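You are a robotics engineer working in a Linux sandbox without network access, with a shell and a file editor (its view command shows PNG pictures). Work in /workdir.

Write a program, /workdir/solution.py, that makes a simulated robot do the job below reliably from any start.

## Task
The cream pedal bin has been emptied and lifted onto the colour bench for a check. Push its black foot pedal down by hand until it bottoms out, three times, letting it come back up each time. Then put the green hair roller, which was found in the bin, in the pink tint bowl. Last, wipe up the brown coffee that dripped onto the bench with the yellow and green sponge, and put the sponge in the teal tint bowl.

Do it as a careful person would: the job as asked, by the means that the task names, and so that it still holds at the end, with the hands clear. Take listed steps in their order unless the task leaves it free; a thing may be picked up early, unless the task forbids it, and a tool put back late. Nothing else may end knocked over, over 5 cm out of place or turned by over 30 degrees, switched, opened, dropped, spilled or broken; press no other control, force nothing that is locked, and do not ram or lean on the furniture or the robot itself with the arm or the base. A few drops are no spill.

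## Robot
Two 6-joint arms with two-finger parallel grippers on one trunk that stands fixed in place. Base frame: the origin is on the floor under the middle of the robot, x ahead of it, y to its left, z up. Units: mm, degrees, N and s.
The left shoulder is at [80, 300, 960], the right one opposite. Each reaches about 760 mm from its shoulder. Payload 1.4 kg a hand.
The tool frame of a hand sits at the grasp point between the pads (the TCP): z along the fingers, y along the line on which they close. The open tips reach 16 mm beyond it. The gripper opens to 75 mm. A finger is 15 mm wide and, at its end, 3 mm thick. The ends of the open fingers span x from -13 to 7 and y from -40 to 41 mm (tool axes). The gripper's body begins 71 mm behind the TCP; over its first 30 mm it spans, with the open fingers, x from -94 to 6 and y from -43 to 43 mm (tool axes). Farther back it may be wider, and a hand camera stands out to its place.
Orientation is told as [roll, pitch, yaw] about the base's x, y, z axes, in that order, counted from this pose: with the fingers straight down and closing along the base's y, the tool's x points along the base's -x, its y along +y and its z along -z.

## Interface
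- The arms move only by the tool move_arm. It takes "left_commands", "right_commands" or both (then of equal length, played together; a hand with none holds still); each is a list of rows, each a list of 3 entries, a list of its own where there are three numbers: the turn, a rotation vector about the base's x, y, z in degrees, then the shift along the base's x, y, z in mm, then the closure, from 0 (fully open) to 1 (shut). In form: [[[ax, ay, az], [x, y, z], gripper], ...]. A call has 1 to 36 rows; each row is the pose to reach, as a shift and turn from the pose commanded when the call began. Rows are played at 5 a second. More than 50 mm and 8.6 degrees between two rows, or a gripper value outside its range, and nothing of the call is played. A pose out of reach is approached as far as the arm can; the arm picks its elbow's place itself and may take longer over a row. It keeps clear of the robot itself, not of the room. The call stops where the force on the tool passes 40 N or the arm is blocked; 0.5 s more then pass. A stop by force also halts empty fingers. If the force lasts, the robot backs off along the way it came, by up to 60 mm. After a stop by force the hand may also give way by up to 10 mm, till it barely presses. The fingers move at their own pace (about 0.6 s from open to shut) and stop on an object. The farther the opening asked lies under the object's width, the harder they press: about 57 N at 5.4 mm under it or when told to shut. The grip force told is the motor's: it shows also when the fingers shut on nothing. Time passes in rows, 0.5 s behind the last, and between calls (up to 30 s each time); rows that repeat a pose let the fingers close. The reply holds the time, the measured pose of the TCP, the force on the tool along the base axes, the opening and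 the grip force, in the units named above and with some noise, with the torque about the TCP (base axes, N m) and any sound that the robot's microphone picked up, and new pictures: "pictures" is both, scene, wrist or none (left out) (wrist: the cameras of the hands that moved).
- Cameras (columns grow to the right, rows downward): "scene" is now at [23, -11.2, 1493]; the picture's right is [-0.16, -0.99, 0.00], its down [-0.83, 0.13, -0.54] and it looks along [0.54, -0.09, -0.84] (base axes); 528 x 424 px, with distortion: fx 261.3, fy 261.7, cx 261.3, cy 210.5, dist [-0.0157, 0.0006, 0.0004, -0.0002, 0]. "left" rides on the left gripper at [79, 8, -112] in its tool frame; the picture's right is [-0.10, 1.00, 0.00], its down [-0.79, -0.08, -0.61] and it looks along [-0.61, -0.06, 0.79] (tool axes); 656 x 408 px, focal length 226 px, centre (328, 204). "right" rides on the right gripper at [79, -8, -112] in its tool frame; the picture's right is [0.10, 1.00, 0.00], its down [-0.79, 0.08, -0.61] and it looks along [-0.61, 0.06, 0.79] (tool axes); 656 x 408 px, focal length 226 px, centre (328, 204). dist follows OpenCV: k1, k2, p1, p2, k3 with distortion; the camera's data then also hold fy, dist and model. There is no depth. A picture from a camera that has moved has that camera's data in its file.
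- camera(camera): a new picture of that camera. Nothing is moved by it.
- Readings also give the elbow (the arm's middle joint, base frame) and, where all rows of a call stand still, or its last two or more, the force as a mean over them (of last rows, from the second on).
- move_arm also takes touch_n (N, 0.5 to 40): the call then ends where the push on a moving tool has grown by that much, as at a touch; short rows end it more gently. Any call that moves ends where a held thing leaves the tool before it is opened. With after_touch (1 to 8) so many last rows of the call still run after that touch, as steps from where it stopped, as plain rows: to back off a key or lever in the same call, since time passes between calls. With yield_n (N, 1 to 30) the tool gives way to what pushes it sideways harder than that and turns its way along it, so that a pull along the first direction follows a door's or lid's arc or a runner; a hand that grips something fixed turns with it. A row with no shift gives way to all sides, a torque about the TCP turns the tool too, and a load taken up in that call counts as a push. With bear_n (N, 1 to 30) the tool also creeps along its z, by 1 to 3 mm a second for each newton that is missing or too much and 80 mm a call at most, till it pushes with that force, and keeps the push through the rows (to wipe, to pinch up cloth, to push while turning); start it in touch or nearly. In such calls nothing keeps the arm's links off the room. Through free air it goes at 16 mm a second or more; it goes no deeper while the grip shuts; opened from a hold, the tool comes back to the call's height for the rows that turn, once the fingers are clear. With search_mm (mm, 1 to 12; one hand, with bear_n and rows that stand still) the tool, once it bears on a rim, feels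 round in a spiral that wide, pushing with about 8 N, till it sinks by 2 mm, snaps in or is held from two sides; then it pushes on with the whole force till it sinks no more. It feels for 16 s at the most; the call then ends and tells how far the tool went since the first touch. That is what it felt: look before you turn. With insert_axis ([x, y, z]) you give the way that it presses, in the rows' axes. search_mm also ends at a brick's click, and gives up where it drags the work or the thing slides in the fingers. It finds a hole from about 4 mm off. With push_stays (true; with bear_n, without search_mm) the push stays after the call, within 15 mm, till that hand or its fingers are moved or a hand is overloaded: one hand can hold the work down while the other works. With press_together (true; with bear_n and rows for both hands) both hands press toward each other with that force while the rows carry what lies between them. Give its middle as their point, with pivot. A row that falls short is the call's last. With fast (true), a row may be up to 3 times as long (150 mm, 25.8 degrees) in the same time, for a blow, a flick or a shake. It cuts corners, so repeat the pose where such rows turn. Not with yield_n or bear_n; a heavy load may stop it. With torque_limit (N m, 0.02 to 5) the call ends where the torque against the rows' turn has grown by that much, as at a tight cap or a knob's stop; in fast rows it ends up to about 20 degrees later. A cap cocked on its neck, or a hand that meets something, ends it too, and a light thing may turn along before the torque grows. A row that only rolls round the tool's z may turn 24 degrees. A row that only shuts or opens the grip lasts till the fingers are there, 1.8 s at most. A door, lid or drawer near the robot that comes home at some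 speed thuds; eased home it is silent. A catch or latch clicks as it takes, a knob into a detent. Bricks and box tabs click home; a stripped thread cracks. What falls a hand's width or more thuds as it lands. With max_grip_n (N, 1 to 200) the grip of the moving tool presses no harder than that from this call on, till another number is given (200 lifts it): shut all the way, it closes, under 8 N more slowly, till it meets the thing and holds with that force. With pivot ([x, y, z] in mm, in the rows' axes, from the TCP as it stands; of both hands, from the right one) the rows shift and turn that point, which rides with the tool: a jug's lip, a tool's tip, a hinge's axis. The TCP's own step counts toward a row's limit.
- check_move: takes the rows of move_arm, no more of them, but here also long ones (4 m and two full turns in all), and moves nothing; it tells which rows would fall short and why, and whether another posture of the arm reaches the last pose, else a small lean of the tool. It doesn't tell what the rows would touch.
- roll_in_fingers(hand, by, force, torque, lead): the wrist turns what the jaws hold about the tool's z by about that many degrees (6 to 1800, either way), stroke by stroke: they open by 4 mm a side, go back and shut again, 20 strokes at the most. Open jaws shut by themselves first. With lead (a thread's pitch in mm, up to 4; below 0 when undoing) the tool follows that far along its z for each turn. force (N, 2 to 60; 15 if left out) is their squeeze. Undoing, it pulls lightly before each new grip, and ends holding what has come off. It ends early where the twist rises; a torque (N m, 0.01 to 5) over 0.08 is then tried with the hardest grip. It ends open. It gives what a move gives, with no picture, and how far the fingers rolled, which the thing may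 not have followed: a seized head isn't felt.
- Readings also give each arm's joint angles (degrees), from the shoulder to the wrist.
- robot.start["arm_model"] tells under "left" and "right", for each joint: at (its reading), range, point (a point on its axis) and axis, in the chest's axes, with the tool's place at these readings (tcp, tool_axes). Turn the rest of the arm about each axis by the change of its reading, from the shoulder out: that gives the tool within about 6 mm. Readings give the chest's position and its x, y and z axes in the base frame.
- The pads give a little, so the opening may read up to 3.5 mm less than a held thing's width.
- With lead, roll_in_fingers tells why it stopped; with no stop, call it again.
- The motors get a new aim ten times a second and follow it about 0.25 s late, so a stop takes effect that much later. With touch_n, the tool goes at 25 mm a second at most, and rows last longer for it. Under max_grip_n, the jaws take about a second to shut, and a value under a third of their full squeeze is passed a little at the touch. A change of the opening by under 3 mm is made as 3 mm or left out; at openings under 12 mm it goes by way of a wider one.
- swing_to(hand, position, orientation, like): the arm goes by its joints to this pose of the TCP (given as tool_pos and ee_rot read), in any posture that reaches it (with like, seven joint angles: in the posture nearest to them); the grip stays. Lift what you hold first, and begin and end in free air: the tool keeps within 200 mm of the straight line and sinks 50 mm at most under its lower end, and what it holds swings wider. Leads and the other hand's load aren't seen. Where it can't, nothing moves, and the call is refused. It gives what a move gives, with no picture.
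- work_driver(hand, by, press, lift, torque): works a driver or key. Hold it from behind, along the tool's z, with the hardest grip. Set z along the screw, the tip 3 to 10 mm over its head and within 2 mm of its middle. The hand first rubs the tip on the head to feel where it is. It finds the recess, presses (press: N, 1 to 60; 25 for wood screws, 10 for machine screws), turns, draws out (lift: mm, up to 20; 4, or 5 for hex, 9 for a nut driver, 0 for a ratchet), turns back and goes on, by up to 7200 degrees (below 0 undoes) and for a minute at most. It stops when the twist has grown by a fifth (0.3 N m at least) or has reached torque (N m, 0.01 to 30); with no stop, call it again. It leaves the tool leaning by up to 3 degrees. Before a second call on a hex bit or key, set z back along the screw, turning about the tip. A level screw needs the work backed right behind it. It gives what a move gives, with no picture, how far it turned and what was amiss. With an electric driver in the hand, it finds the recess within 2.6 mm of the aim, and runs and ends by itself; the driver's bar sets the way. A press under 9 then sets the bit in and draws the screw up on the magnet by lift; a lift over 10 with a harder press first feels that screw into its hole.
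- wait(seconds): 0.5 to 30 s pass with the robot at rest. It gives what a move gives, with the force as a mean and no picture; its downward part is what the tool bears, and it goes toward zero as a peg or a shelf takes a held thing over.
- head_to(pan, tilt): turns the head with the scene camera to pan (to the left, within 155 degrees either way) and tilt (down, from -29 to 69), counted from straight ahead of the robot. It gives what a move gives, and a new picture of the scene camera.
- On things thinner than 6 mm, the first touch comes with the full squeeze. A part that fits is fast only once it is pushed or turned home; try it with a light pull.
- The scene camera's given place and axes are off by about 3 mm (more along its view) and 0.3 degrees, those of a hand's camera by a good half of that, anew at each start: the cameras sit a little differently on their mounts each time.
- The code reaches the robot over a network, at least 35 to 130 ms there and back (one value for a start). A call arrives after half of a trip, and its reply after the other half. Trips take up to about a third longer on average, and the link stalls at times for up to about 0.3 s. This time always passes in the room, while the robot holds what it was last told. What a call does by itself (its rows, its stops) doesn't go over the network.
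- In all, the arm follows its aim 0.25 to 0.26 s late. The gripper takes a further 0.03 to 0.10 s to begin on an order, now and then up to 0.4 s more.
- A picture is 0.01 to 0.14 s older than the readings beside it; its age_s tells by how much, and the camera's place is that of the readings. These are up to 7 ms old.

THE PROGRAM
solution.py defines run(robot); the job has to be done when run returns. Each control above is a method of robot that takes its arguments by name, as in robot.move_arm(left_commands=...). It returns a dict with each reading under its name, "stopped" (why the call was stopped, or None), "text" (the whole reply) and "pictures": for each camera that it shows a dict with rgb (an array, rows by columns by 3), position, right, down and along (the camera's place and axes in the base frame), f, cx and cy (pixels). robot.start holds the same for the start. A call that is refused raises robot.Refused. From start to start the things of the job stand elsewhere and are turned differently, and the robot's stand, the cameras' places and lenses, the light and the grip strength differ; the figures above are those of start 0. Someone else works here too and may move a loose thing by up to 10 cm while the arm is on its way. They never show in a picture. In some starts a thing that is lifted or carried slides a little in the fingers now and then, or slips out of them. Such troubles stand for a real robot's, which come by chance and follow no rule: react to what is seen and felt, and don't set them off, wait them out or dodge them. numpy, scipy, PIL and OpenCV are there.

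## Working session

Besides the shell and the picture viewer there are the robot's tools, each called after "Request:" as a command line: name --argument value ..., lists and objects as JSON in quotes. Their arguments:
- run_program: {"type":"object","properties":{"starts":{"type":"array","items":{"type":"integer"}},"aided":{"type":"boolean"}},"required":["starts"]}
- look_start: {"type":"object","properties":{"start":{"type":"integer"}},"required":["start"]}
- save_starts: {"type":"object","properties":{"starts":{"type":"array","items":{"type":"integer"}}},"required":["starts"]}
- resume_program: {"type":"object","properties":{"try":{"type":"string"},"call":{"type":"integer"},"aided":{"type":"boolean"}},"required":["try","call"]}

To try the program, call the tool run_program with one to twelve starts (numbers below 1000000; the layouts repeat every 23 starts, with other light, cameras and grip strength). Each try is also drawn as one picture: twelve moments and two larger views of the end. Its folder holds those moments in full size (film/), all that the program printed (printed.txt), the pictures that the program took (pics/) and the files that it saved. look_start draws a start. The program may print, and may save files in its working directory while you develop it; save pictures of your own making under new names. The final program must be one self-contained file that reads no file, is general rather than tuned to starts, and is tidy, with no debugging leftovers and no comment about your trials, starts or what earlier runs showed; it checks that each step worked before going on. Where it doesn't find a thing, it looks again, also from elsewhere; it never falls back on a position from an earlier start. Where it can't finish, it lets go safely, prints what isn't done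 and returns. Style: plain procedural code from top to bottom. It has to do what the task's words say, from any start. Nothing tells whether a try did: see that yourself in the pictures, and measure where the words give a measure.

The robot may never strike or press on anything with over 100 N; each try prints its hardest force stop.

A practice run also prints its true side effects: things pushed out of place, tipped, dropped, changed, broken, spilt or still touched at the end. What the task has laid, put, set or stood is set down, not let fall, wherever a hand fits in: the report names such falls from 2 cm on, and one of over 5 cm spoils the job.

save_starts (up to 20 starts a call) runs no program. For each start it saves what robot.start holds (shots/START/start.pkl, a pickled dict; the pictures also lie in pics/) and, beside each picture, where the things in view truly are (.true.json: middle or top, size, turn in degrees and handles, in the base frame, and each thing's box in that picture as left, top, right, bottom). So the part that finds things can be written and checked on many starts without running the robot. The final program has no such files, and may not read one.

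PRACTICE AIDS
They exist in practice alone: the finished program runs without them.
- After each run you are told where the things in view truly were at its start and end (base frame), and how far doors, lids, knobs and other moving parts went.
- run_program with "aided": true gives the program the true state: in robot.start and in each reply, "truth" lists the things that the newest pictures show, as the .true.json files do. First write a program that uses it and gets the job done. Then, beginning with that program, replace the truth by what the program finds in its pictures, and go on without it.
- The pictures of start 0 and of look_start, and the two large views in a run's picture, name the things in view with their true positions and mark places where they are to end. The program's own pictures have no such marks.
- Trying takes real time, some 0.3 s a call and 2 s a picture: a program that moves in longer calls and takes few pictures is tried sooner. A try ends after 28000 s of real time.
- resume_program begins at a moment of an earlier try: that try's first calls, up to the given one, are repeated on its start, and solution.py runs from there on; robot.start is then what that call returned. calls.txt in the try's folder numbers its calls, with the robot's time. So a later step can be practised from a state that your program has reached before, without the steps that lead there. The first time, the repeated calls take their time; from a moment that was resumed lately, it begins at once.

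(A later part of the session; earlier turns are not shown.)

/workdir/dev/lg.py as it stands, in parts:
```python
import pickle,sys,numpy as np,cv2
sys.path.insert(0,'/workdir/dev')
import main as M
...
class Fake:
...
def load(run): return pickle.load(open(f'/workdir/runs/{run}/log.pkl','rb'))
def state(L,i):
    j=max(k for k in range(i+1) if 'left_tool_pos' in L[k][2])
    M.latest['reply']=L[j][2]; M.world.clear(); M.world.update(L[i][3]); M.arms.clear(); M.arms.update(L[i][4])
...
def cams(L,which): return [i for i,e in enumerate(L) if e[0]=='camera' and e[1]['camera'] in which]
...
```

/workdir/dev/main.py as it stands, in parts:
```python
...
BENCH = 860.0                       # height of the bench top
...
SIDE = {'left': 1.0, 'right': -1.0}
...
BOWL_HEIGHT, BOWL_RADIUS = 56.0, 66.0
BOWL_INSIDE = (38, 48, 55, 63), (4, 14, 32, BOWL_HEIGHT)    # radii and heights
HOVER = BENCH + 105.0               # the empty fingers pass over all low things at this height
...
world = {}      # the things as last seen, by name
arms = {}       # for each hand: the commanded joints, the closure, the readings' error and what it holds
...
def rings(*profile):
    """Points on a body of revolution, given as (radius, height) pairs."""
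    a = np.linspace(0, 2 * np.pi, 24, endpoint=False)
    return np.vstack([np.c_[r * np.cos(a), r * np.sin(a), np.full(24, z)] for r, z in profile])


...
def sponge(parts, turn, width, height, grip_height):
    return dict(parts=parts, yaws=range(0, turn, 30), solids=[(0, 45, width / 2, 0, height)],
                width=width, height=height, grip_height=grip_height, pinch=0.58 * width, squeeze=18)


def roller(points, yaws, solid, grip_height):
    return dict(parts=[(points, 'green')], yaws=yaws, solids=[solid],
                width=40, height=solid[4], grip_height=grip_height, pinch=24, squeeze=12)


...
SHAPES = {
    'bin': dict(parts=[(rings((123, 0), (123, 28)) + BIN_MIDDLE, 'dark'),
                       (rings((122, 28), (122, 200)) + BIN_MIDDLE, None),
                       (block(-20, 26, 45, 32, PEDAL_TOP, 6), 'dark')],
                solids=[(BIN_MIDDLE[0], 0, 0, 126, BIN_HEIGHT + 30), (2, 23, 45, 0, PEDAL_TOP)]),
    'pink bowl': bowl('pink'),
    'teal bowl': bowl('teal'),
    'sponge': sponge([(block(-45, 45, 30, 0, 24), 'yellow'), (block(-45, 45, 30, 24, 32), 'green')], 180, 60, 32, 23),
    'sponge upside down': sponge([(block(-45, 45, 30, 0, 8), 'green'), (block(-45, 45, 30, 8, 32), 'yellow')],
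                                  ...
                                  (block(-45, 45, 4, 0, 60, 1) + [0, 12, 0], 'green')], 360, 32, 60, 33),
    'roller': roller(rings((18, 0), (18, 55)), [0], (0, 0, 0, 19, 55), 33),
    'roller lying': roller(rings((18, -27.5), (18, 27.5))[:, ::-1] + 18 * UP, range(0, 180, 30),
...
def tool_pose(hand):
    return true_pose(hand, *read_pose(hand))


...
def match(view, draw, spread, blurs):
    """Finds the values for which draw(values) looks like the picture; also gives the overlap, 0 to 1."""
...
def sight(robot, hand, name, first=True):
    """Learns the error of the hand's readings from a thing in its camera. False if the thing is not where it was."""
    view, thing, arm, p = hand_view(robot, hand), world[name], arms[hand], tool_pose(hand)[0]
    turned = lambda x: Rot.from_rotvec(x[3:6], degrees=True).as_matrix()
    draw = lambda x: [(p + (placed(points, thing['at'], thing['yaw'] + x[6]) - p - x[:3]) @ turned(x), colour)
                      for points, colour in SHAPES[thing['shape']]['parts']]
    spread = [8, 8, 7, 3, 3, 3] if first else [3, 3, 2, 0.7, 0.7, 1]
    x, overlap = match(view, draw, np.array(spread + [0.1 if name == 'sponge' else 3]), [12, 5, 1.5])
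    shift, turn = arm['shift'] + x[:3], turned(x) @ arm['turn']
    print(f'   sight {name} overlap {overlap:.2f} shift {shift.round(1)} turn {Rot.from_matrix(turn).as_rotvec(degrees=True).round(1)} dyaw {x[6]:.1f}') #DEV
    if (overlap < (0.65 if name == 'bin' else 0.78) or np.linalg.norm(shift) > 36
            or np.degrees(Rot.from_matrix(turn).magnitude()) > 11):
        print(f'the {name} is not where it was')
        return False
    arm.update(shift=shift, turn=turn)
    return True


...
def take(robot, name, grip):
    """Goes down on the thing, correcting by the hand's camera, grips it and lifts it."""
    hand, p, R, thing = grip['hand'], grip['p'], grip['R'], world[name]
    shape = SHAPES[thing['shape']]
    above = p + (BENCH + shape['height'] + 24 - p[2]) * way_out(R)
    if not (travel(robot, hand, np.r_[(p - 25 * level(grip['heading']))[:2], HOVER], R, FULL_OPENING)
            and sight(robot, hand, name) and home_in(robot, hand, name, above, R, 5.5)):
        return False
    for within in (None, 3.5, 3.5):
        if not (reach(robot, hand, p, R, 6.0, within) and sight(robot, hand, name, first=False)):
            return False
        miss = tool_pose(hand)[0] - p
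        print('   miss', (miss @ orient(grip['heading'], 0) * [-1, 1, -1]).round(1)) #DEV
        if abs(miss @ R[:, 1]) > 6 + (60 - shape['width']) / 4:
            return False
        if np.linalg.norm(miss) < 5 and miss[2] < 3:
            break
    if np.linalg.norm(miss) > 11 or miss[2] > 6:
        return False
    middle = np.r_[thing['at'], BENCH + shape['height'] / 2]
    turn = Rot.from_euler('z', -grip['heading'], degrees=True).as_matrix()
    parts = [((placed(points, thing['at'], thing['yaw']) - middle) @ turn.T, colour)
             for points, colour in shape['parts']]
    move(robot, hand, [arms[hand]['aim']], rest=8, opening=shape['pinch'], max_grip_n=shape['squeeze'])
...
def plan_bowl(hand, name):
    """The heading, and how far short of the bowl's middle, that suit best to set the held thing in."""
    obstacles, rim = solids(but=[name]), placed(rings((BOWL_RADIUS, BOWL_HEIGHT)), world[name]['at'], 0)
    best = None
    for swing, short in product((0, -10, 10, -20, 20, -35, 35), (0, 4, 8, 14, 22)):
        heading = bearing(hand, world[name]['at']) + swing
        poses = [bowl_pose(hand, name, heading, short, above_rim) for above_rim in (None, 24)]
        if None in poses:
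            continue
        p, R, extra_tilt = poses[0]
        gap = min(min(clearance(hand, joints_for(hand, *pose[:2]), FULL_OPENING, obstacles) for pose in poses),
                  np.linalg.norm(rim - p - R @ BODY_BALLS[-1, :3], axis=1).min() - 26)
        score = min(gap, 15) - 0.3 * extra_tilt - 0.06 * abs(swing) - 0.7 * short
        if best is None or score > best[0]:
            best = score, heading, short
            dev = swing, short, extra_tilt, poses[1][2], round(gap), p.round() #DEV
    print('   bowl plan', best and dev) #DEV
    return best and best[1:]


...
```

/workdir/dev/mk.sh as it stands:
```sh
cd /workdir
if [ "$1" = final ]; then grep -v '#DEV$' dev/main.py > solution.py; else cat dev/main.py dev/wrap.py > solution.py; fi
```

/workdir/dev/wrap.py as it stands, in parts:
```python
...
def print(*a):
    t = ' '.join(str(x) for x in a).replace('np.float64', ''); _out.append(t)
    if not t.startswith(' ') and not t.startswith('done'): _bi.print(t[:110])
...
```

Request:
run_program --starts '[10,20,24,26]' --aided true

```text
start 10: the program ran to its end; ended at 297 s after 141 calls; force stops 0; side effects: sponge was let fall 2 cm into its place; picture: runs/010_start10/film.png
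truly, at the start (base frame, mm): pedal middle [590.0, -55.0, 899.0], turned to -0.0 degrees (shut 0.0, open 6.0); hair roller middle [561.0, -137.0, 887.0], turned -100.0 degrees; tint bowl middle [543.0, -480.0, 888.0], turned -127.0 degrees; sponge middle [527.0, 30.0, 876.0]; tint bowl middle [750.0, 152.0, 888.0], turned -90.0 degrees; tint brush middle [543.0, 480.0, 863.0], turned 0.0 degrees; tint brush middle [543.0, 550.0, 863.0], turned 0.0 degrees; kitchen scale tare button middle [702.0, 455.0, 879.0], slid to -0.0 (shut 0.0, open 2.0); tint bowl middle [750.0, 332.0, 888.0], turned -90.0 degrees; middle right top colour drawer middle [647.0, -468.0, 660.0], slid to 0.0 (shut 0.0, open 352.0); pedal bin middle [740.0, -55.0, 1032.0], turned -90.0 degrees; kitchen scale middle [788.0, 510.0, 869.0], turned -90.0 degrees; hair tress middle [844.0, -272.0, 863.0], its own corners [[715.0, -229.0, 863.0], [713.0, -304.0, 864.0], [972.0, -309.0, 863.0], [974.0, -234.0, 863.0]], 100% lying open
truly, at the end (base frame, mm): pedal middle [590.0, -55.0, 899.0], turned to -0.0 degrees (shut 0.0, open 6.0); hair roller middle [558.0, -465.0, 891.0], turned -166.0 degrees; tint bowl middle [543.0, -480.0, 888.0], turned -127.0 degrees; sponge middle [748.0, 169.0, 899.0]; tint bowl middle [748.0, 151.0, 888.0], turned -91.0 degrees; tint brush middle [543.0, 550.0, 863.0], turned 0.0 degrees; tint brush middle [543.0, 480.0, 863.0], turned 0.0 degrees
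truly, parts that move: pedal turns from 0 (shut) to 6 (open) degrees: -0 at the start, -0 to 6.5 on the way, -0 at the end; kitchen scale tare button slides from 0 (shut) to 2 (open) mm: -0 at the start, -0 to -0 on the way, -0 at the end; middle right top colour drawer slides from 0 (shut) to 352 (open) mm: 0 at the start, 0 to 0 on the way, 0 at the end; pedal bin lid turns from 0 (shut) to 94 (open) degrees: -0 at the start, -0 to 36.1 on the way, -0 at the end; foil feed button slides from 0 (shut) to 3 (open) mm: -0 at the start, -0 to -0 on the way, -0 at the end; flat iron arm turns from 9 (shut) to 0 (open) degrees: 9 at the start, 9 to 9 on the way, 9 at the end; middle left colour door turns from 0 (shut) to 100 (open) degrees: 0 at the start, 0 to 0 on the way, 0 at the end; wringer crank turns from 0 (shut) to 360 (open) degrees: 0 at the start, 0 to 0 on the way, 0 at the end
right arm: stopped in row 2 (right hand): the held thing left the tool; the commanded pose is now the measured

start 20: the program ran to its end; ended at 288 s after 141 calls; force stops 0; side effects: none; picture: runs/010_start20/film.png
truly, at the start (base frame, mm): pedal middle [539.0, -5.0, 899.0], turned to -0.0 degrees (shut 0.0, open 6.0); hair roller middle [490.0, -99.0, 887.0], turned 103.0 degrees; tint bowl middle [515.0, -245.0, 888.0], turned 179.0 degrees; sponge middle [504.0, 132.0, 876.0]; tint bowl middle [733.0, 212.0, 888.0], turned -176.0 degrees; tint brush middle [492.0, 530.0, 863.0], turned 0.0 degrees; tint bowl middle [699.0, 382.0, 888.0], turned -90.0 degrees; tint brush middle [492.0, 600.0, 863.0], turned 0.0 degrees; kitchen scale tare button middle [651.0, 505.0, 879.0], slid to -0.0 (shut 0.0, open 2.0); middle right top colour drawer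 middle [597.0, -418.0, 660.0], slid to 0.0 (shut 0.0, open 352.0); pedal bin middle [689.0, -5.0, 1032.0], turned -90.0 degrees; kitchen scale middle [737.0, 560.0, 869.0], turned -90.0 degrees; middle left colour door middle [438.0, 177.0, 458.0], turned to 0.0 degrees (shut 0.0, open 100.0)
truly, at the end (base frame, mm): pedal middle [539.0, -5.0, 899.0], turned to -0.0 degrees (shut 0.0, open 6.0); hair roller middle [538.0, -243.0, 891.0], turned 83.0 degrees; tint bowl middle [515.0, -245.0, 888.0], turned 179.0 degrees; sponge middle [750.0, 214.0, 900.0]; tint bowl middle [731.0, 213.0, 888.0], turned -175.0 degrees; tint brush middle [492.0, 530.0, 863.0], turned 0.0 degrees; tint brush middle [492.0, 600.0, 863.0], turned 0.0 degrees; colour cream tube middle [546.0, 740.0, 869.0], turned -90.0 degrees
truly, parts that move: pedal turns from 0 (shut) to 6 (open) degrees: -0 at the start, -0 to 6.5 on the way, -0 at the end; kitchen scale tare button slides from 0 (shut) to 2 (open) mm: -0 at the start, -0 to -0 on the way, -0 at the end; middle right top colour drawer slides from 0 (shut) to 352 (open) mm: 0 at the start, 0 to 0 on the way, 0 at the end; middle left colour door turns from 0 (shut) to 100 (open) degrees: 0 at the start, 0 to 0 on the way, 0 at the end; pedal bin lid turns from 0 (shut) to 94 (open) degrees: -0 at the start, -0 to 37.6 on the way, -0 at the end; 30 vol developer pump slides from 0 (shut) to 13 (open) mm: -0 at the start, -0 to -0 on the way, -0 at the end; foil feed button slides from 0 (shut) to 3 (open) mm: -0 at the start, -0 to -0 on the way, -0 at the end; wringer crank turns from 0 (shut) to 360 (open) degrees: 0 at the start, 0 to 0 on the way, 0 at the end

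start 24: the program ran to its end; ended at 245 s after 120 calls; force stops 0; side effects: none; picture: runs/010_start24/film.png
truly, at the start (base frame, mm): pedal middle [561.0, -5.0, 899.0], turned to -0.0 degrees (shut 0.0, open 6.0); hair roller middle [483.0, -86.0, 887.0], turned 1.0 degrees; tint bowl middle [492.0, -300.0, 888.0], turned 73.0 degrees; sponge middle [488.0, 144.0, 876.0]; tint bowl middle [722.0, 202.0, 888.0], turned -90.0 degrees; tint brush middle [515.0, 530.0, 863.0], turned 0.0 degrees; tint brush middle [515.0, 600.0, 863.0], turned 0.0 degrees; tint bowl middle [722.0, 382.0, 888.0], turned -90.0 degrees; kitchen scale tare button middle [674.0, 505.0, 879.0], slid to -0.0 (shut 0.0, open 2.0); middle right top colour drawer middle [597.0, -418.0, 660.0], slid to 0.0 (shut 0.0, open 352.0); pedal bin middle [711.0, -5.0, 1032.0], turned -90.0 degrees; middle left colour door middle [438.0, 177.0, 458.0], turned to 0.0 degrees (shut 0.0, open 100.0); kitchen scale middle [760.0, 560.0, 869.0], turned -90.0 degrees
truly, at the end (base frame, mm): pedal middle [561.0, -5.0, 899.0], turned to -0.0 degrees (shut 0.0, open 6.0); hair roller middle [488.0, -369.0, 891.0], turned -32.0 degrees; tint bowl middle [494.0, -354.0, 888.0], turned 73.0 degrees; sponge middle [724.0, 219.0, 900.0]; tint bowl middle [722.0, 202.0, 888.0], turned -90.0 degrees; tint brush middle [515.0, 530.0, 863.0], turned 0.0 degrees; tint brush middle [515.0, 600.0, 863.0], turned 0.0 degrees; colour cream tube middle [546.0, 740.0, 869.0], turned -90.0 degrees
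truly, parts that move: pedal turns from 0 (shut) to 6 (open) degrees: -0 at the start, -0 to 6.5 on the way, -0 at the end; kitchen scale tare button slides from 0 (shut) to 2 (open) mm: -0 at the start, -0 to -0 on the way, -0 at the end; middle right top colour drawer slides from 0 (shut) to 352 (open) mm: 0 at the start, 0 to 0 on the way, 0 at the end; middle left colour door turns from 0 (shut) to 100 (open) degrees: 0 at the start, 0 to 0 on the way, 0 at the end; pedal bin lid turns from 0 (shut) to 94 (open) degrees: -0 at the start, -0 to 34.3 on the way, -0 at the end; 30 vol developer pump slides from 0 (shut) to 13 (open) mm: -0 at the start, -0 to -0 on the way, -0 at the end; flat iron arm turns from 9 (shut) to 0 (open) degrees: 9 at the start, 9 to 9 on the way, 9 at the end; wringer crank turns from 0 (shut) to 360 (open) degrees: 0 at the start, 0 to 0 on the way, 0 at the end
the pink bowl is not where it was

start 26: the program ran to its end; ended at 238 s after 118 calls; force stops 0; side effects: none; picture: runs/010_start26/film.png
truly, at the start (base frame, mm): pedal middle [561.0, -76.0, 899.0], turned to -0.0 degrees (shut 0.0, open 6.0); hair roller middle [485.0, -138.0, 887.0], turned 157.0 degrees; tint bowl middle [576.0, -428.0, 888.0], turned 95.0 degrees; sponge middle [489.0, 29.0, 876.0]; tint bowl middle [722.0, 131.0, 888.0], turned -90.0 degrees; tint brush middle [515.0, 459.0, 863.0], turned 0.0 degrees; tint brush middle [515.0, 529.0, 863.0], turned 0.0 degrees; tint bowl middle [722.0, 311.0, 888.0], turned -90.0 degrees; middle right top colour drawer middle [597.0, -468.0, 660.0], slid to 0.0 (shut 0.0, open 352.0); pedal bin middle [711.0, -76.0, 1032.0], turned -90.0 degrees; hair tress middle [794.0, -272.0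, 863.0], its own corners [[665.0, -229.0, 863.0], [663.0, -304.0, 864.0], [922.0, -309.0, 863.0], [924.0, -234.0, 863.0]], 100% lying open; hair tress middle [794.0, -372.0, 863.0], its own corners [[665.0, -329.0, 863.0], [663.0, -404.0, 863.0], [923.0, -409.0, 863.0], [924.0, -334.0, 863.0]], 100% lying open; kitchen scale middle [760.0, 489.0, 869.0], turned -90.0 degrees; hair tress middle [794.0, -472.0, 863.0], its own corners [[665.0, -429.0, 863.0], [663.0, -504.0, 863.0], [923.0, -509.0, 863.0], [924.0, -434.0, 864.0]], 100% lying open
truly, at the end (base frame, mm): pedal middle [561.0, -76.0, 899.0], turned to -0.0 degrees (shut 0.0, open 6.0); hair roller middle [583.0, -448.0, 891.0], turned 119.0 degrees; tint bowl middle [576.0, -428.0, 888.0], turned 96.0 degrees; sponge middle [724.0, 149.0, 899.0]; tint bowl middle [722.0, 131.0, 888.0], turned -90.0 degrees; tint brush middle [515.0, 529.0, 863.0], turned 0.0 degrees; tint brush middle [515.0, 459.0, 863.0], turned 0.0 degrees; colour cream tube middle [546.0, 690.0, 869.0], turned -90.0 degrees; colour cream tube middle [546.0, 745.0, 869.0], turned -90.0 degrees
truly, parts that move: pedal turns from 0 (shut) to 6 (open) degrees: -0 at the start, -0 to 6.5 on the way, -0 at the end; middle right top colour drawer slides from 0 (shut) to 352 (open) mm: 0 at the start, 0 to 0 on the way, 0 at the end; wringer crank turns from 0 (shut) to 360 (open) degrees: 0 at the start, 0 to 0 on the way, 0 at the end; pedal bin lid turns from 0 (shut) to 94 (open) degrees: -0 at the start, -0 to 22.6 on the way, -0 at the end; 30 vol developer pump slides from 0 (shut) to 13 (open) mm: -0 at the start, -0 to -0 on the way, -0 at the end; flat iron arm turns from 9 (shut) to 0 (open) degrees: 9 at the start,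 9 to 9 on the way, 9 at the end; middle left colour door turns from 0 (shut) to 100 (open) degrees: 0 at the start, 0 to 0 on the way, 0 at the end; 20 vol developer pump slides from 0 (shut) to 13 (open) mm: -0 at the start, -0 to -0 on the way, -0 at the end
left arm: stopped in row 3 (left hand): the held thing left the tool; the commanded pose is now the measured o
left arm: stopped in row 1 (left hand): the held thing left the tool; the commanded pose is now the measured o
left arm: stopped in row 14 (left hand): the held thing left the tool; the commanded pose is now the measured
```

```bash
cd /workdir && for s in 10 26; do echo == $s; grep -v '^   push\|call' runs/010_start$s/dev.txt | cut -c1-200 | sed 's/  */ /g'; done
```

```text
== 10
 T 1 1.6 hair roller [561, -137, 887] 0
 T 1 1.6 pink [543, -480, 888] 0
 T 1 1.6 sponge [527, 30, 876] None
 press plan 23.32916435471044 right (0, 0, 40, 60)
 sight bin overlap 0.91 shift [ 4.2 14.2 -6.3] turn [-4.3 1.5 0.4] dyaw 1.0
 sight bin overlap 0.90 shift [ 1.6 13.9 -4.6] turn [-4.4 1.2 0.2] dyaw 2.2
 grip plan {'score': (14.1), 'gap': (20.09488318662408), 'hand': 'right', 'p': array([ 556.48738958, -135.7146075 , 893. ]), 'heading': (48.30914196028334), 'tilt': 40, 'dev': (0, 0)}
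 sight roller overlap 0.93 shift [ 9.9 17.6 -5.2] turn [-7.5 4.9 0.4] dyaw -0.3
 sight roller overlap 0.92 shift [ 8. 11.8 -4. ] turn [-7.9 5.5 0.5] dyaw -0.4
 sight roller overlap 0.90 shift [ 7.7 11.2 -4.2] turn [-8.1 5.8 0.6] dyaw -0.6
 sight roller overlap 0.90 shift [ 3. 4.4 -2.7] turn [-7.2 5.5 0.6] dyaw -0.3
 miss [-7.6 -1.3 2.9]
 sight roller overlap 0.91 shift [ 2.2 2.8 -3.6] turn [-6.3 5.1 0.7] dyaw -0.6
 miss [-1.6 -1.8 -1. ]
 T 64 136.6 hair roller [560, -136, 888] 0
 T 65 138.6 hair roller [560, -136, 959] 0
 sits 0.94 slid [ 0.4 -0.3 2.7] middle [1.7 0. 4.4] tilt 40 grip 39.5 12.3
 sits 0.94 slid [ 0.2 -0.8 2.1] middle [2.1 0. 4.2] tilt 43 grip 39.5 12.3
 bowl plan (0, 0, 0, 0, 34, array([ 552., -466., 895.]))
 T 68 143.0 hair roller [510, -450, 967] 7
 sight pink bowl overlap 0.97 shift [ 2.4 0.3 -3.1] turn [-0.1 2.7 0.4] dyaw 0.0
 bowl plan (0, 0, 0, 0, 34, array([ 552., -466., 895.]))
 T 70 145.0 hair roller [555, -468, 964] 2
 sight pink bowl overlap 0.98 shift [ 1.1 -2.9 -3.5] turn [-0.3 2.2 0.3] dyaw 0.6
 T 72 147.6 hair roller [558, -466, 911] 2
 T 73 149.4 hair roller [559, -465, 892] 2
 T 74 151.3 hair roller [558, -465, 891] 0
 lies_in roller 1.0 1331.7131572244116
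 grip plan None
 grip plan {'score': (-2.4979243742148576), 'gap': (4.2647292760287785), 'hand': 'right', 'p': array([524.02457423, 32.56601565, 886. ]), 'heading': (56.12557016621356), 'tilt': 35, 'dev': (
 sight sponge overlap 0.96 shift [ 4.1 0.8 -9. ] turn [-0.2 -0.2 1.2] dyaw -0.0
 sight sponge overlap 0.96 shift [ 4.7 0.4 -7. ] turn [-0.5 -0. 1.4] dyaw -0.0
 sight sponge overlap 0.95 shift [ 3. 2.6 -5.3] turn [-0.7 -0.1 1.6] dyaw -0.0
 miss [2.6 2.6 2.4]
 T 86 175.9 sponge [527, 32, 878] None
right arm: stopped in row 2 (right hand): the held thing left the tool; the commanded pose is now the measured one
 T 87 178.5 sponge [519, 26, 922] None
 T 88 179.3 sponge [521, 27, 952] None
 sits 0.75 slid [ 2. 5.9 -0.9] middle [ 9.5 -0. 9. ] tilt 35 grip 34.6 6.4
 T 90 184.1 sponge [479, -143, 951] None
 T 91 185.9 sponge [479, -144, 897] None
 T 92 187.9 sponge [480, -144, 882] None
 T 93 189.8 sponge [483, -141, 876] None
 grip plan {'score': (14.63931830901215), 'gap': (21.33770041356406), 'hand': 'left', 'p': array([ 481.06403613, -139.70469059, 883. ]), 'heading': (310.55360753972104), 'tilt': 45, 'dev': (
 sight sponge overlap 0.95 shift [ 6.2 14.9 -22.7] turn [ 4.5 0.6 -1.6] dyaw 0.0
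 sight sponge overlap 0.95 shift [ 8.2 17.6 -22.6] turn [ 4.9 0.9 -1.8] dyaw 0.0
 sight sponge overlap 0.92 shift [ 7.4 21.8 -17.2] turn [ 1.1 -2.6 -0.9] dyaw -0.0
 miss [-2.3 2.1 3.7]
 sight sponge overlap 0.93 shift [ 8.5 19.7 -20.3] turn [ 4. 0.1 -1.3] dyaw 0.0
 miss [ 4.1 -0.1 -3. ]
 sight sponge overlap 0.93 shift [ 6.5 21.8 -18.3] turn [ 1.2 -2.1 -0.7] dyaw -0.0
 miss [-3. -0.4 -0.7]
 T 109 218.6 sponge [481, -143, 877] None
 T 110 220.7 sponge [481, -144, 957] None
 sits 0.85 slid [ 0.9 -1.8 -2.7] middle [2.3 0. 6.5] tilt 45 grip 36.1 9.2
 wipe plan (0, 27, (76.0), (102.0))
 T 112 226.5 sponge [576, 259, 930] None
 T 113 228.2 sponge [576, 260, 891] None
 T 114 230.2 sponge [570, 260, 878] None
 wipe height -9.508606258523741
 T 115 238.0 sponge [554, 187, 877] None
 T 116 245.7 sponge [579, 235, 877] None
 T 117 248.0 sponge [589, 262, 912] None
 wipe plan (0, 27, (76.0), (102.0))
 T 118 249.3 sponge [576, 263, 921] None
 T 119 250.9 sponge [576, 262, 892] None
 T 120 252.9 sponge [569, 262, 878] None
 wipe height -8.908606258523719
 T 121 260.8 sponge [554, 187, 877] None
 T 122 268.6 sponge [581, 240, 877] None
 T 123 270.8 sponge [589, 261, 912] None
 T 124 272.8 sponge [546, 337, 920] None
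 brownness 0.017 1.0
 sits 0.85 slid [ 2.5 -0.4 1.1] middle [3.3 0. 4.7] tilt 42 grip 36.1 9.3
 bowl plan (0, 8, 18, 24, 21, array([742., 176., 924.]))
 T 127 276.6 sponge [687, 168, 979] None
 sight teal bowl overlap 0.94 shift [ 0.5 17.4 -27.9] turn [ 0.6 0.5 -2.9] dyaw -0.1
 bowl plan (0, 8, 18, 24, 21, array([742., 176., 924.]))
 T 129 278.9 sponge [734, 148, 975] None
 sight teal bowl overlap 0.97 shift [ -7.1 -2.8 -29.1] turn [ 1.6 3.7 -3.6] dyaw 2.5
 T 131 280.4 sponge [744, 168, 960] None
 T 132 281.4 sponge [745, 167, 972] None
 T 133 None sponge [745, 167, 973] None
 sight teal bowl overlap 0.98 shift [ -2.1 -3.4 -28.9] turn [ 2.5 4.8 -3.5] dyaw -0.7
 T 134 283.4 sponge [741, 168, 959] None
 T 135 284.6 sponge [740, 169, 944] None
 T 136 286.6 sponge [740, 169, 922] None
 T 137 288.5 sponge [748, 169, 899] None
 lies_in sponge 1.0 5578.6730302239375
done: press the pedal three times
done: put the roller in the pink bowl
done: wipe up the coffee
done: put the sponge in the teal bowl
 cpu 12
== 26
 T 1 1.6 hair roller [485, -138, 887] 0
 T 1 1.6 pink [576, -428, 888] 0
 T 1 1.6 sponge [489, 29, 876] None
 press plan 21.974662886684655 right (14, 0, 35, 60)
 sight bin overlap 0.97 shift [ 1.7 4.2 -1.4] turn [-2.2 -1.9 1.5] dyaw -0.9
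 sight bin overlap 0.94 shift [ 2.2 4.8 -1.7] turn [-2.1 -1.7 1.6] dyaw -0.3
 grip plan {'score': (18.0), 'gap': (38.381551383706494), 'hand': 'right', 'p': array([ 485.66206259, -136.72964349, 893. ]), 'heading': (20.98521654059576), 'tilt': 30, 'dev': (0, 0)}
 sight roller overlap 0.94 shift [10.1 5.9 -7.9] turn [-3. 1.5 0.4] dyaw 1.0
 sight roller overlap 0.95 shift [10.7 4.1 -7.8] turn [-3.3 1.7 0.2] dyaw 1.4
 sight roller overlap 0.92 shift [ 8.2 3.3 -4.1] turn [-3.3 1.7 0.1] dyaw 1.5
 miss [-1.9 0.4 3.8]
 sight roller overlap 0.92 shift [ 6.6 3.5 -3.5] turn [-3.4 1.6 -0.1] dyaw 1.2
 miss [-1.2 -0. -0.6]
 T 61 124.3 hair roller [485, -138, 888] 0
 T 62 126.5 hair roller [484, -138, 958] 1
 sits 0.95 slid [-0.5 1.6 1. ] middle [1.4 0. 4.9] tilt 30 grip 38.0 10.7
 sits 0.95 slid [-0.4 0.4 0.9] middle [1. 0. 6.5] tilt 31 grip 38.0 10.7
 bowl plan (0, 0, 0, 0, 55, array([ 575., -443., 898.]))
 T 65 130.5 hair roller [525, -431, 976] 1
 sight pink bowl overlap 0.96 shift [-0.6 6.1 -2.4] turn [-2.7 0.8 0.6] dyaw -0.6
 bowl plan (0, 0, 0, 0, 55, array([ 575., -443., 898.]))
 T 67 132.4 hair roller [580, -448, 967] 1
 sight pink bowl overlap 0.96 shift [-2.3 3.7 -2.1] turn [-2.5 1.7 0.6] dyaw -0.1
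 T 69 134.6 hair roller [583, -448, 906] 1
 T 70 136.2 hair roller [583, -448, 892] 1
 T 71 137.9 hair roller [583, -448, 891] 0
 lies_in roller 1.0 1731.5085902477285
 grip plan {'score': (6.347130406469697), 'gap': (27.968797306058782), 'hand': 'left', 'p': array([489.65538737, 29.88216585, 886. ]), 'heading': (243.49342188720283), 'tilt': 35, 'dev': (10
 sight sponge overlap 0.95 shift [-0.5 -6.9 -2.8] turn [-0.7 -2.8 -0.6] dyaw 0.0
 sight sponge overlap 0.95 shift [-0.5 -6. -1.1] turn [-0.6 -3.1 -0.7] dyaw 0.0
 sight sponge overlap 0.95 shift [-1. -5.7 0. ] turn [-0.5 -3.6 -0.3] dyaw -0.0
 miss [-0.5 1.3 6.3]
 sight sponge overlap 0.95 shift [-1.9 -6.8 -0. ] turn [-0.6 -3.8 -0.2] dyaw -0.0
 miss [ 0.6 -0.2 2.1]
 T 87 164.9 sponge [493, 26, 877] None
 T 88 166.3 sponge [498, 24, 896] None
left arm: stopped in row 3 (left hand): the held thing left the tool; the commanded pose is now the measured one
 T 89 168.9 sponge [490, 28, 941] None
 sits 0.73 slid [ 1.8 4.4 -1.9] middle [ 7.5 -0. 9.6] tilt 35 grip 35.0 6.8
 wipe plan (0, 60, (78.0), (106.0))
 T 91 174.2 sponge [542, 286, 935] None
 T 92 175.8 sponge [541, 286, 897] None
 T 93 177.3 sponge [533, 287, 880] None
 wipe height -3.199001835401191
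 T 94 185.1 sponge [506, 190, 878] None
 T 95 192.8 sponge [548, 270, 878] None
 T 96 194.3 sponge [553, 287, 880] None
left arm: stopped in row 1 (left hand): the held thing left the tool; the commanded pose is now the measured one
 T 97 196.9 sponge [538, 288, 926] None
 wipe plan (0, 60, (78.0), (106.0))
 T 98 198.1 sponge [542, 289, 926] None
 T 99 199.7 sponge [542, 289, 893] None
 T 100 201.2 sponge [536, 290, 880] None
 wipe height -3.7990018354012136
 T 101 209.0 sponge [509, 193, 878] None
 T 102 212.6 sponge [533, 289, 879] None
left arm: stopped in row 14 (left hand): the held thing left the tool; the commanded pose is now the measured one
 T 103 215.1 sponge [522, 289, 926] None
 T 104 216.9 sponge [514, 372, 926] None
 brownness 0.014 1.0
 sits 0.71 slid [1.4 2.3 2.6] middle [ 9.3 0. 13.9] tilt 33 grip 34.6 6.5
 bowl plan (0, 0, 22, 28, 27, array([716., 151., 920.]))
 T 107 220.6 sponge [668, 171, 999] None
 sight teal bowl overlap 0.98 shift [-0.5 -2.2 13.3] turn [ 0.7 -1.7 -0.8] dyaw 1.6
 bowl plan (0, 0, 18, 24, 32, array([717., 151., 920.]))
 T 109 222.6 sponge [721, 154, 976] None
 T 110 None sponge [721, 154, 975] None
 sight teal bowl overlap 0.99 shift [ 0.8 -1.6 9.9] turn [ 0.6 -1.9 -0.9] dyaw 1.1
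 T 111 225.0 sponge [721, 152, 922] None
 T 112 227.0 sponge [723, 152, 900] None
 T 113 228.7 sponge [724, 149, 899] None
 lies_in sponge 1.0 5830.966646181179
done: press the pedal three times
done: put the roller in the pink bowl
done: wipe up the coffee
done: put the sponge in the teal bowl
 cpu 10
```

```bash
cd /workdir && export OMP_NUM_THREADS=1; cat > dev/belief.py <<'EOF'
import sys; sys.path.insert(0,'/workdir/dev')
from lg import *
for run in sys.argv[1:]:
    L=load(run); print(run); o=[]
    for i,(n,k,r,W,A) in enumerate(L[:-1]):
        if n=='camera': continue
        state(L,i)
        M.arms.update(L[i][4])
        for h in SIDE:
            H=M.arms.get(h,{}).get('held')
            if not H: continue
            T=[t for t in r.get('truth') or [] if t['name']==('hair roller' if H['name']=='roller' else 'sponge')]
            if not T: continue
            p,R=tool_pose(h); d=np.array(T[0]['centre'])-p-R@H['middle']
            o.append(f"{i}{'*' if L[i-1][0]=='camera' else ''}:{r[h+'_opening']:.0f}/{r[h+'_grasp_force']:.0f}"+str(d.round().astype(int)).replace('  ',' ').replace('[ ','['))
    print(' '.join(o))
EOF
python dev/belief.py 010_start10 010_start20 010_start24 010_start26
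cat > /tmp/v4.py <<'EOF'
import sys,json; sys.path.insert(0,'/workdir/dev')
from lg import *
M.print=lambda *a:None
for run in ('010_start10','010_start20','010_start24','010_start26'):
    L=load(run)
    ty=[t for t in L[0][2]['truth'] if t['name']=='hair roller'][0]['yaw']
    I=[i for i in cams(L,('right',)) if 'roller' in L[i][3] and not L[i][4]['right']['held'] and i>40]
    print(run,ty)
    for label,pts,yaw in (('r18',rings((18,0),(18,55)),0),('oval',rings((20,0),(20,55))*[1,.875,1],ty),('oval90',rings((20,0),(20,55))*[1,.875,1],ty+90),('oval-',rings((19.5,0),(19.5,55))*[1,17/19.5,1],ty)):
        M.SHAPES['roller']['parts']=[(pts,'green')]; o=[]
        for i in I[:3]:
            state(L,i); M.world['roller']=dict(M.world['roller'],yaw=yaw)
            M.arms['right']=dict(M.arms['right'],shift=np.zeros(3),turn=np.eye(3))
            out=[]; M.print=lambda *a:out.append(a[0])
            M.sight(Fake(L[i][2]),'right','roller'); o.append(out[0][16:].split('dyaw')[0])
        print('  ',label,*o)
EOF
python /tmp/v4.py | sed 's/  */ /g; s/overlap//g; s/shift//g; s/turn//g'
```

```text
010_start10
65:40/12[2 0 -1] 68*:40/12[4 -1 -3] 70*:40/12[3 -2 -3] 72*:40/12[4 2 -2] 73:40/13[4 2 -2] 88:35/6[2 -2 -4] 90*:35/6[-4 -5 2] 91:35/6[-4 -7 3] 92:35/6[-3 -7 4] 110:36/9[-1 -4 -2] 112*:36/9[-9 -21  8] 113:36/10[-10 -21  7] 114:36/10[-9 -21 12] 115:36/8[-7 -11 12] 116:36/8[-10 -25 13] 117:36/10[-10 -19  6] 118:36/9[-10 -19  7] 119:36/9[-9 -20  7] 120:36/10[-9 -20 11] 121:36/9[-7 -11 12] 122:36/8[-10 -25 13] 123:36/9[-9 -19  6] 124:36/9[-10 -25  7] 127*:36/9[-3 -17  1] 129*:36/9[-9 -29  2] 131*:36/9[3 -7 3] 132:36/9[4 -7 3] 134*:36/10[-3 -7 5] 135:36/9[-3 -8 5] 136:36/9[-2 -5 7]
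010_start20
62:38/12[-6 1 -1] 65*:38/12[-7 -4 0] 67*:38/12[-2 -1 -3] 69*:38/12[-1 3 -2] 70:38/12[0 4 -1] 89:35/8[-4 0 -4] 91*:35/9[-5 0 -1] 92:36/9[-7 0 -1] 93:36/8[-7 -1 -1] 94:36/8[-7 -1 0] 111:36/10[-5 0 -5] 113*:36/10[-7 1 2] 114:36/10[-7 0 3] 115:36/10[-6 0 4] 116:36/10[-5 4 7] 117:36/11[-6 -2 7] 118:36/10[-7 2 1] 119:36/10[-7 2 1] 120:36/9[-6 1 2] 121:36/10[-6 2 5] 122:36/10[-5 4 7] 123:36/11[-6 -2 7] 124:36/10[-6 2 1] 125:36/10[-8 0 2] 128*:36/10[-9 2 2] 130*:36/10[-7 -3 1] 132*:36/10[-6 0 2] 134*:36/9[-5 1 1] 135:36/9[-5 0 1]
010_start24
61:39/14[-4 1 -2] 64*:39/15[-6 1 1] 66*:39/13[-6 2 0] 69*:39/13[-11  0  5] 71*:39/13[-7 7 3] 73*:39/12[-6 7 2] 74:39/13[-6 7 2] 92:35/9[-5 -4 -4] 94*:35/9[-5 -3 -1] 95:35/9[-4 -3 0] 96:36/10[-4 -3 2] 97:36/10[-3 1 5] 98:36/11[-3 -5 5] 99:35/9[-4 -2 -1] 100:35/9[-5 -2 -1] 101:35/9[-4 -3 -1] 102:36/9[-4 -2 3] 103:36/10[-4 1 5] 104:36/10[-3 -6 5] 105:35/9[-5 -1 -1] 106:35/9[-3 -1 -2] 109*:35/9[-10 -1  2] 111*:35/9[-12 -6  3] 113*:35/9[-11 -7  2] 114:35/9[-11 -6  2]
010_start26
62:38/11[-1 -2 0] 65*:38/10[-4 -3 0] 67*:38/10[2 -6 0] 69*:38/10[4 -4 -2] 70:38/10[4 -3 -2] 88:35/7[2 -1 -3] 89:35/7[3 0 -5] 91*:35/7[2 7 7] 92:35/7[1 6 7] 93:35/7[2 6 7] 94:35/8[3 8 9] 95:35/8[2 2 11] 96:35/7[2 6 9] 97:35/7[1 6 7] 98:35/7[2 6 7] 99:35/7[2 6 7] 100:35/7[2 7 8] 101:35/8[3 8 10] 102:35/7[1 8 9] 103:35/7[1 8 7] 104:35/6[1 7 7] 107*:35/6[-5 7 14] 109*:35/7[-4 3 -2] 111*:35/7[-3 3 -3] 112:35/6[-3 3 -1]
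010_start10 -100.0
 r18  0.92  [ 4.5 9.8 -6.5]  [-3. 1.9 0.4]  0.92  [ 1.9 3. -6.2]  [ 0.2 -0. 0.1]  0.91  [ 1.9 2.9 -6.7]  [ 0.8 -0.5 0.2] 
 oval  0.92  [-0.2 8.2 -5.1]  [-2.7 1. -3.8]  0.92  [-0.5 2.1 -5.4]  [-0. -0.1 -4.6]  0.91  [ 0.1 2.1 -5.8]  [ 0.3 -0.5 -4.3] 
 oval90  0.96  [ 1.3 3.9 -3.9]  [-1.7 1.7 1. ]  0.96  [ 0.8 1. -2.9]  [-1.7 1.7 1.3]  0.94  [ 1. 1.7 -3.3]  [-2. 1.6 2.1] 
 oval-  0.91  [ 2.3 11.1 -6.2]  [-3.4 1.7 -3.9]  0.91  [ 0.8 3.3 -6.3]  [ 0.2 -0.2 -4.5]  0.91  [ 0.5 4.7 -5.4]  [-1. 0.4 -9.9] 
010_start20 103.0
 r18  0.95  [15.4 7.4 0.1]  [-3.1 -1.4 -1.1]  0.95  [15.1 8.9 1.4]  [-3.8 -0.4 -1. ]  0.93  [9.1 7. 7.4]  [-5.4 0.1 -1.8] 
 oval  0.94  [7.6 3. 4.7]  [-2.2 -3.7 1.6]  0.95  [7.6 5.1 5.3]  [-2.7 -3.5 1.3]  0.97  [4.8 4.3 9.5]  [-4.8 -1.3 0.1] 
 oval90  0.94  [17.6 6.7 1.7]  [-3.2 0.7 2.6]  0.93  [16.2 9. 2.4]  [-4.1 1.9 2.6]  0.92  [6.8 4.3 6.9]  [-2.1 -4.4 8.6] 
 oval-  0.94  [9. 3.9 2.8]  [-2.1 -3.9 1.3]  0.95  [9.1 5.9 3.8]  [-2.6 -3.7 1.2]  0.97  [6.3 5.3 8.7]  [-4.9 -1.2 -1.1] 
010_start24 1.0
 r18  0.94  [ 9.5 4.6 -4. ]  [-3.3 1.2 -1.5]  0.95  [ 9.1 5.1 -3.4]  [-3.4 2.1 1.6]  0.93  [ 6.6 0. -0.3]  [-1.1 -1.1 1.8] 
 oval  0.93  [ 7.6 0.2 -1.3]  [-1.9 1.4 2.9]  0.94  [ 6.1 2.6 -1.2]  [-2.2 1.7 2.8]  0.93  [ 4.9 -0.9 -0. ]  [-0.4 -1.9 3.6] 
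 oval90  0.95  [1.8 0.5 0.1]  [-2.6 -1.1 -0.1]  0.95  [2.2 1.4 0.1]  [-2.5 -0.8 -0.1]  0.96  [ 3.4 -1.9 2. ]  [-2.7 0.8 -1.5] 
 oval-  0.93  [10.5 2. -3.4]  [-2.3 1.9 3.1]  0.94  [ 9.2 4.7 -3. ]  [-3. 2.8 3.1]  0.92  [ 6.3 -0. -0.8]  [ 0.1 -2.5 3.7] 
010_start26 157.0
 r18  0.94  [10.4 6. -7.8]  [-2.8 1.9 -0.4]  0.95  [11. 4.2 -7.6]  [-3.5 2.1 -0.7]  0.92  [ 6.9 2.7 -4.1]  [-1.6 -1. -0.6] 
 oval  0.94  [ 3.5 1.1 -4.9]  [-0.8 -0.1 0.9]  0.95  [ 4.8 0.6 -4.8]  [-1.4 -0.4 1.3]  0.95  [ 4. 1.4 -2.9]  [-1.4 -1.3 2.6] 
 oval90  0.95  [ 3.9 5. -4.7]  [-3.1 0.1 -2. ]  0.95  [ 5.4 2.4 -4.8]  [-3.4 -0.1 -2.6]  0.95  [ 4.3 1.6 -2.6]  [-2.5 -0.1 -3.9] 
 oval-  0.94  [ 6.8 2.3 -6.6]  [-1.1 0.5 1.7]  0.94  [ 7.1 1.7 -6.3]  [-1.6 -0. 2. ]  0.94  [ 5.7 2.2 -3.6]  [-1.4 -1.3 2.8] 
```

```bash
cd /workdir && cat > dev/ed.py <<'EOF'
s=open('/workdir/dev/main.py').read()
def rep(a,b,n=1):
    global s
    assert s.count(a)>=1,a
    assert n==0 or s.count(a)==n,(s.count(a),a)
    s=s.replace(a,b)
def cut(a,b,new):
    global s
    i=s.index(a); j=s.index(b,i)
    s=s[:i]+new+s[j:]
def save(): open('/workdir/dev/main.py','w').write(s)
EOF
python - <<'EOF'
import sys; sys.path.insert(0,'dev')
from ed import *
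rep("pinch=0.58 * width","pinch=0.53 * width")
rep("180, 60, 32, 23)","180, 60, 32, 20)",2)
rep("roller(rings((18, 0), (18, 55)), [0], (0, 0, 0, 19, 55), 33)","roller(rings((18.7, 0), (18.7, 55)), [0], (0, 0, 0, 20, 55), 33)")
rep("""    spread = [8, 8, 7, 3, 3, 3] if first else [3, 3, 2, 0.7, 0.7, 1]
    x, overlap = match(view, draw, np.array(spread + [0.1 if name == 'sponge' else 3]), [12, 5, 1.5])
""","""    lean = {'roller': 1.0, 'sponge': 3.0}.get(name, 2.0)       # a small thing tells little about the hand's lean
    spread = [8, 8, 8] + [lean] * 3 if first else [5, 5, 2.5] + [lean / 4] * 3
    x, overlap = match(view, draw, np.array(spread + [0.1 if name == 'sponge' else 3.0]), [12, 5, 1.5])
""")
rep("if np.linalg.norm(miss) < 5 and miss[2] < 3:","if np.linalg.norm(miss) < 5 and miss[2] < 2.5:")
rep("for within in (None, 3.5, 3.5):","for within in (None, 3.5, 2.5):")
rep("(0, 4, 8, 14, 22)):","(-4, 0, 4, 8, 14, 22)):")
rep("score = min(gap, 15) - 0.3 * extra_tilt - 0.06 * abs(swing) - 0.7 * short",
    "score = min(gap, 15) - 0.5 * (p[2] - BENCH) - 0.1 * extra_tilt - 0.06 * abs(swing) - 0.5 * abs(short)")
rep("BOWL_INSIDE = (38, 48, 55, 63), (4, 14, 32, BOWL_HEIGHT)","BOWL_INSIDE = (40, 50, 57, 64), (4, 14, 32, BOWL_HEIGHT)")
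save()
EOF
sh dev/mk.sh; for s in 20 24; do echo == $s; grep -v '^   push\|call\|  T \|sight' runs/010_start$s/dev.txt | cut -c1-230 | sed 's/  */ /g'; done; grep -n 'pink' runs/010_start24/dev.txt
```

```text
== 20
 press plan 25.205699523058545 left (0, 0, 35, -85)
 grip plan {'score': (18.0), 'gap': (22.889902894075345), 'hand': 'right', 'p': array([ 494.06234691, -101.19442457, 893. ]), 'heading': (24.608327533771376), 'tilt': 30, 'dev': (0, 0)}
 miss [-5.1 0.7 5.6]
 miss [-2.6 -0.6 -0. ]
 sits 0.95 slid [0.6 0.2 1.6] middle [0.5 0. 6.1] tilt 30 grip 38.2 12.1
 sits 0.95 slid [-0.1 -0.2 1.4] middle [1. 0. 6.3] tilt 32 grip 38.2 12.1
 bowl plan (0, 0, 0, 0, 53, array([ 534., -247., 897.]))
 bowl plan (0, 0, 0, 0, 53, array([ 534., -247., 897.]))
 lies_in roller 1.0 1713.9458294961626
 grip plan None
 grip plan {'score': (6.117565111942477), 'gap': (23.037992520768427), 'hand': 'right', 'p': array([507.74467219, 130.31059659, 886. ]), 'heading': (74.14503711140928), 'tilt': 45, 'dev': (-10, 0)}
 miss [-0.2 4.6 6.2]
 miss [-1.7 1.6 0.4]
 sits 0.72 slid [ 1.7 2.7 -3.8] middle [ 6.4 -0. 8.8] tilt 45 grip 35.4 8.3
 grip plan {'score': (16.497425964883963), 'gap': (21.337700413564058), 'hand': 'left', 'p': array([ 450.32035167, -118.55276259, 883. ]), 'heading': (313.0867959315769), 'tilt': 45, 'dev': (0, 0)}
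 miss [-5. 1.5 5.3]
 miss [ 2.8 0.2 -2. ]
 sits 0.87 slid [ 1.7 1.6 -6. ] middle [ 5.5 -0. 1.5] tilt 45 grip 35.6 9.7
 wipe plan (0, 36, (73.0), (99.0))
 wipe height -2.4874049837800385
 wipe plan (0, 36, (73.0), (99.0))
 wipe height -2.787404983779993
 brownness 0.013 1.0
 sits 0.86 slid [ 0.9 -0. 0.7] middle [7.2 0. 3.1] tilt 39 grip 35.6 10.1
 bowl plan (0, 8, 26, 32, 12, array([750., 214., 926.]))
 bowl plan (0, 4, 20, 26, 17, array([755., 213., 915.]))
 lies_in sponge 1.0 5835.6446828642265
done: press the pedal three times
done: put the roller in the pink bowl
done: wipe up the coffee
done: put the sponge in the teal bowl
 cpu 15
== 24
 press plan 21.101583996932902 left (0, 0, 35, -60)
 grip plan {'score': (18.0), 'gap': (53.89426568306092), 'hand': 'right', 'p': array([485.44789046, -86.95572772, 893. ]), 'heading': (26.59955196702287), 'tilt': 30, 'dev': (0, 0)}
 miss [-3.2 -1.7 3. ]
 miss [-1.5 0.7 -0.4]
 sits 0.93 slid [0.1 2.3 1.2] middle [ 1.3 -0. 5.2] tilt 30 grip 39.3 14.5
 sits 0.93 slid [-0.4 0.7 1. ] middle [1.4 0. 7.5] tilt 31 grip 39.3 14.5
 bowl plan (0, 0, 0, 0, 56, array([ 488., -321., 899.]))
the pink bowl is not where it was
 sits 0.89 slid [-1.9 5. 2.4] middle [1. 0. 8.2] tilt 32 grip 39.0 13.1
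 bowl plan (0, 0, 0, 0, 60, array([ 486., -376., 902.]))
 bowl plan (0, 0, 0, 0, 60, array([ 486., -376., 902.]))
 lies_in roller 1.0 1485.4276388897415
 grip plan {'score': (17.91700941456015), 'gap': (33.69515492759167), 'hand': 'left', 'p': array([492.6713941 , 146.71489527, 883. ]), 'heading': (337.7256310464955), 'tilt': 40, 'dev': (0, 0)}
 miss [-1.4 0.8 7.6]
 miss [ 0.7 -1.6 -0.3]
 sits 0.86 slid [ 0.9 2.6 -4.1] middle [4.8 0. 4.7] tilt 40 grip 35.4 8.8
 wipe plan (0, 46, (72.0), (95.0))
 wipe height -1.2867654543738354
 wipe plan (0, 46, (72.0), (95.0))
 wipe height -1.6867654543738126
 brownness 0.017 1.0
 sits 0.86 slid [-0.2 2. 0.9] middle [5.7 0. 7.3] tilt 36 grip 35.4 8.9
 bowl plan (0, 0, 20, 24, 20, array([728., 226., 912.]))
 bowl plan (0, 0, 16, 22, 30, array([729., 225., 911.]))
 lies_in sponge 1.0 6254.638565384603
done: press the pedal three times
done: put the roller in the pink bowl
done: wipe up the coffee
done: put the sponge in the teal bowl
 cpu 10
2:      T 1 1.6 pink [492, -300, 888] 0
28:      T 51 115.0 pink [494, -354, 888] 0
41:   sight pink bowl overlap 0.98 shift [-2.9 43.5  3. ] turn [0.4 0.4 2.6] dyaw 1.4
42:the pink bowl is not where it was
47:   sight pink bowl overlap 0.98 shift [ 2.5 -6.2  1.9] turn [-0.5  0.4 -1.9] dyaw -0.6
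50:   sight pink bowl overlap 0.98 shift [ 2.2 -6.2  2.3] turn [-0.3  0.7 -1.9] dyaw -0.4
98:done: put the roller in the pink bowl
```

```bash
cd /workdir && export OMP_NUM_THREADS=1; cat > /tmp/v5.py <<'EOF'
import sys,json; sys.path.insert(0,'/workdir/dev')
from lg import *
for run in sys.argv[1:]:
    L=load(run); print(run); c=0
    for i,(n,k,r,W,A) in enumerate(L[:-1]):
        if n=='camera' or not A.get('left',{}).get('held'): continue
        state(L,i); p,R=tool_pose('left'); H=A['left']['held']
        T=[t for t in r.get('truth') or [] if t['name']=='sponge']
        if not T: continue
        t=T[0]; fw=R[:,2]*[1,1,0]; fw/=np.linalg.norm(fw); C=np.array(t['corners'])-t['centre']
        print('  ',i,'tooltilt %.0f held %.0f'%(np.degrees(np.arccos(-R[2,2])),H['tilt']),'top',t['top_z']-t['centre'][2],sorted((int(a),int(b)) for a,b in zip(C@fw,C[:,2])))
        c+=1
        if c>4: break
EOF
python /tmp/v5.py 010_start20 010_start24 010_start26
```

```text
010_start20
   111 tooltilt 44 held 45 top 19.0 [(-42, -13), (-42, -13), (39, -11), (40, -10)]
   113 tooltilt 39 held 39 top 22.0 [(-44, -9), (-43, -5), (38, -13), (42, 7)]
   114 tooltilt 39 held 39 top 21.0 [(-43, -10), (-42, -6), (39, -13), (42, 7)]
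   115 tooltilt 38 held 39 top 20.0 [(-43, -11), (-42, -8), (40, -13), (41, 10)]
   116 tooltilt 39 held 39 top 19.0 [(-44, 12), (-42, -9), (40, 10), (44, -6)]
010_start24
   92 tooltilt 39 held 40 top 18.0 [(-41, -12), (-41, -12), (40, -11), (41, -11)]
   94 tooltilt 36 held 36 top 20.0 [(-43, -9), (-40, -11), (39, -12), (44, 12)]
   95 tooltilt 36 held 36 top 19.0 [(-43, -9), (-41, -11), (38, -13), (43, 11)]
   96 tooltilt 35 held 36 top 18.0 [(-43, -11), (-41, -12), (40, -12), (42, -13)]
   97 tooltilt 36 held 36 top 17.0 [(-42, -11), (-42, 13), (40, -12), (41, 12)]
010_start26
   88 tooltilt 37 held 35 top 20.0 [(-48, -10), (-34, -14), (32, -10), (47, -11)]
   89 tooltilt 37 held 35 top 21.0 [(-48, -10), (-34, 11), (33, -10), (47, -12)]
   91 tooltilt 33 held 33 top 25.0 [(-42, -3), (-42, 9), (40, -9), (41, 8)]
   92 tooltilt 33 held 33 top 25.0 [(-42, 10), (-41, -2), (41, -9), (41, 8)]
   93 tooltilt 31 held 33 top 25.0 [(-42, 9), (-41, -2), (41, -10), (41, -3)]
```

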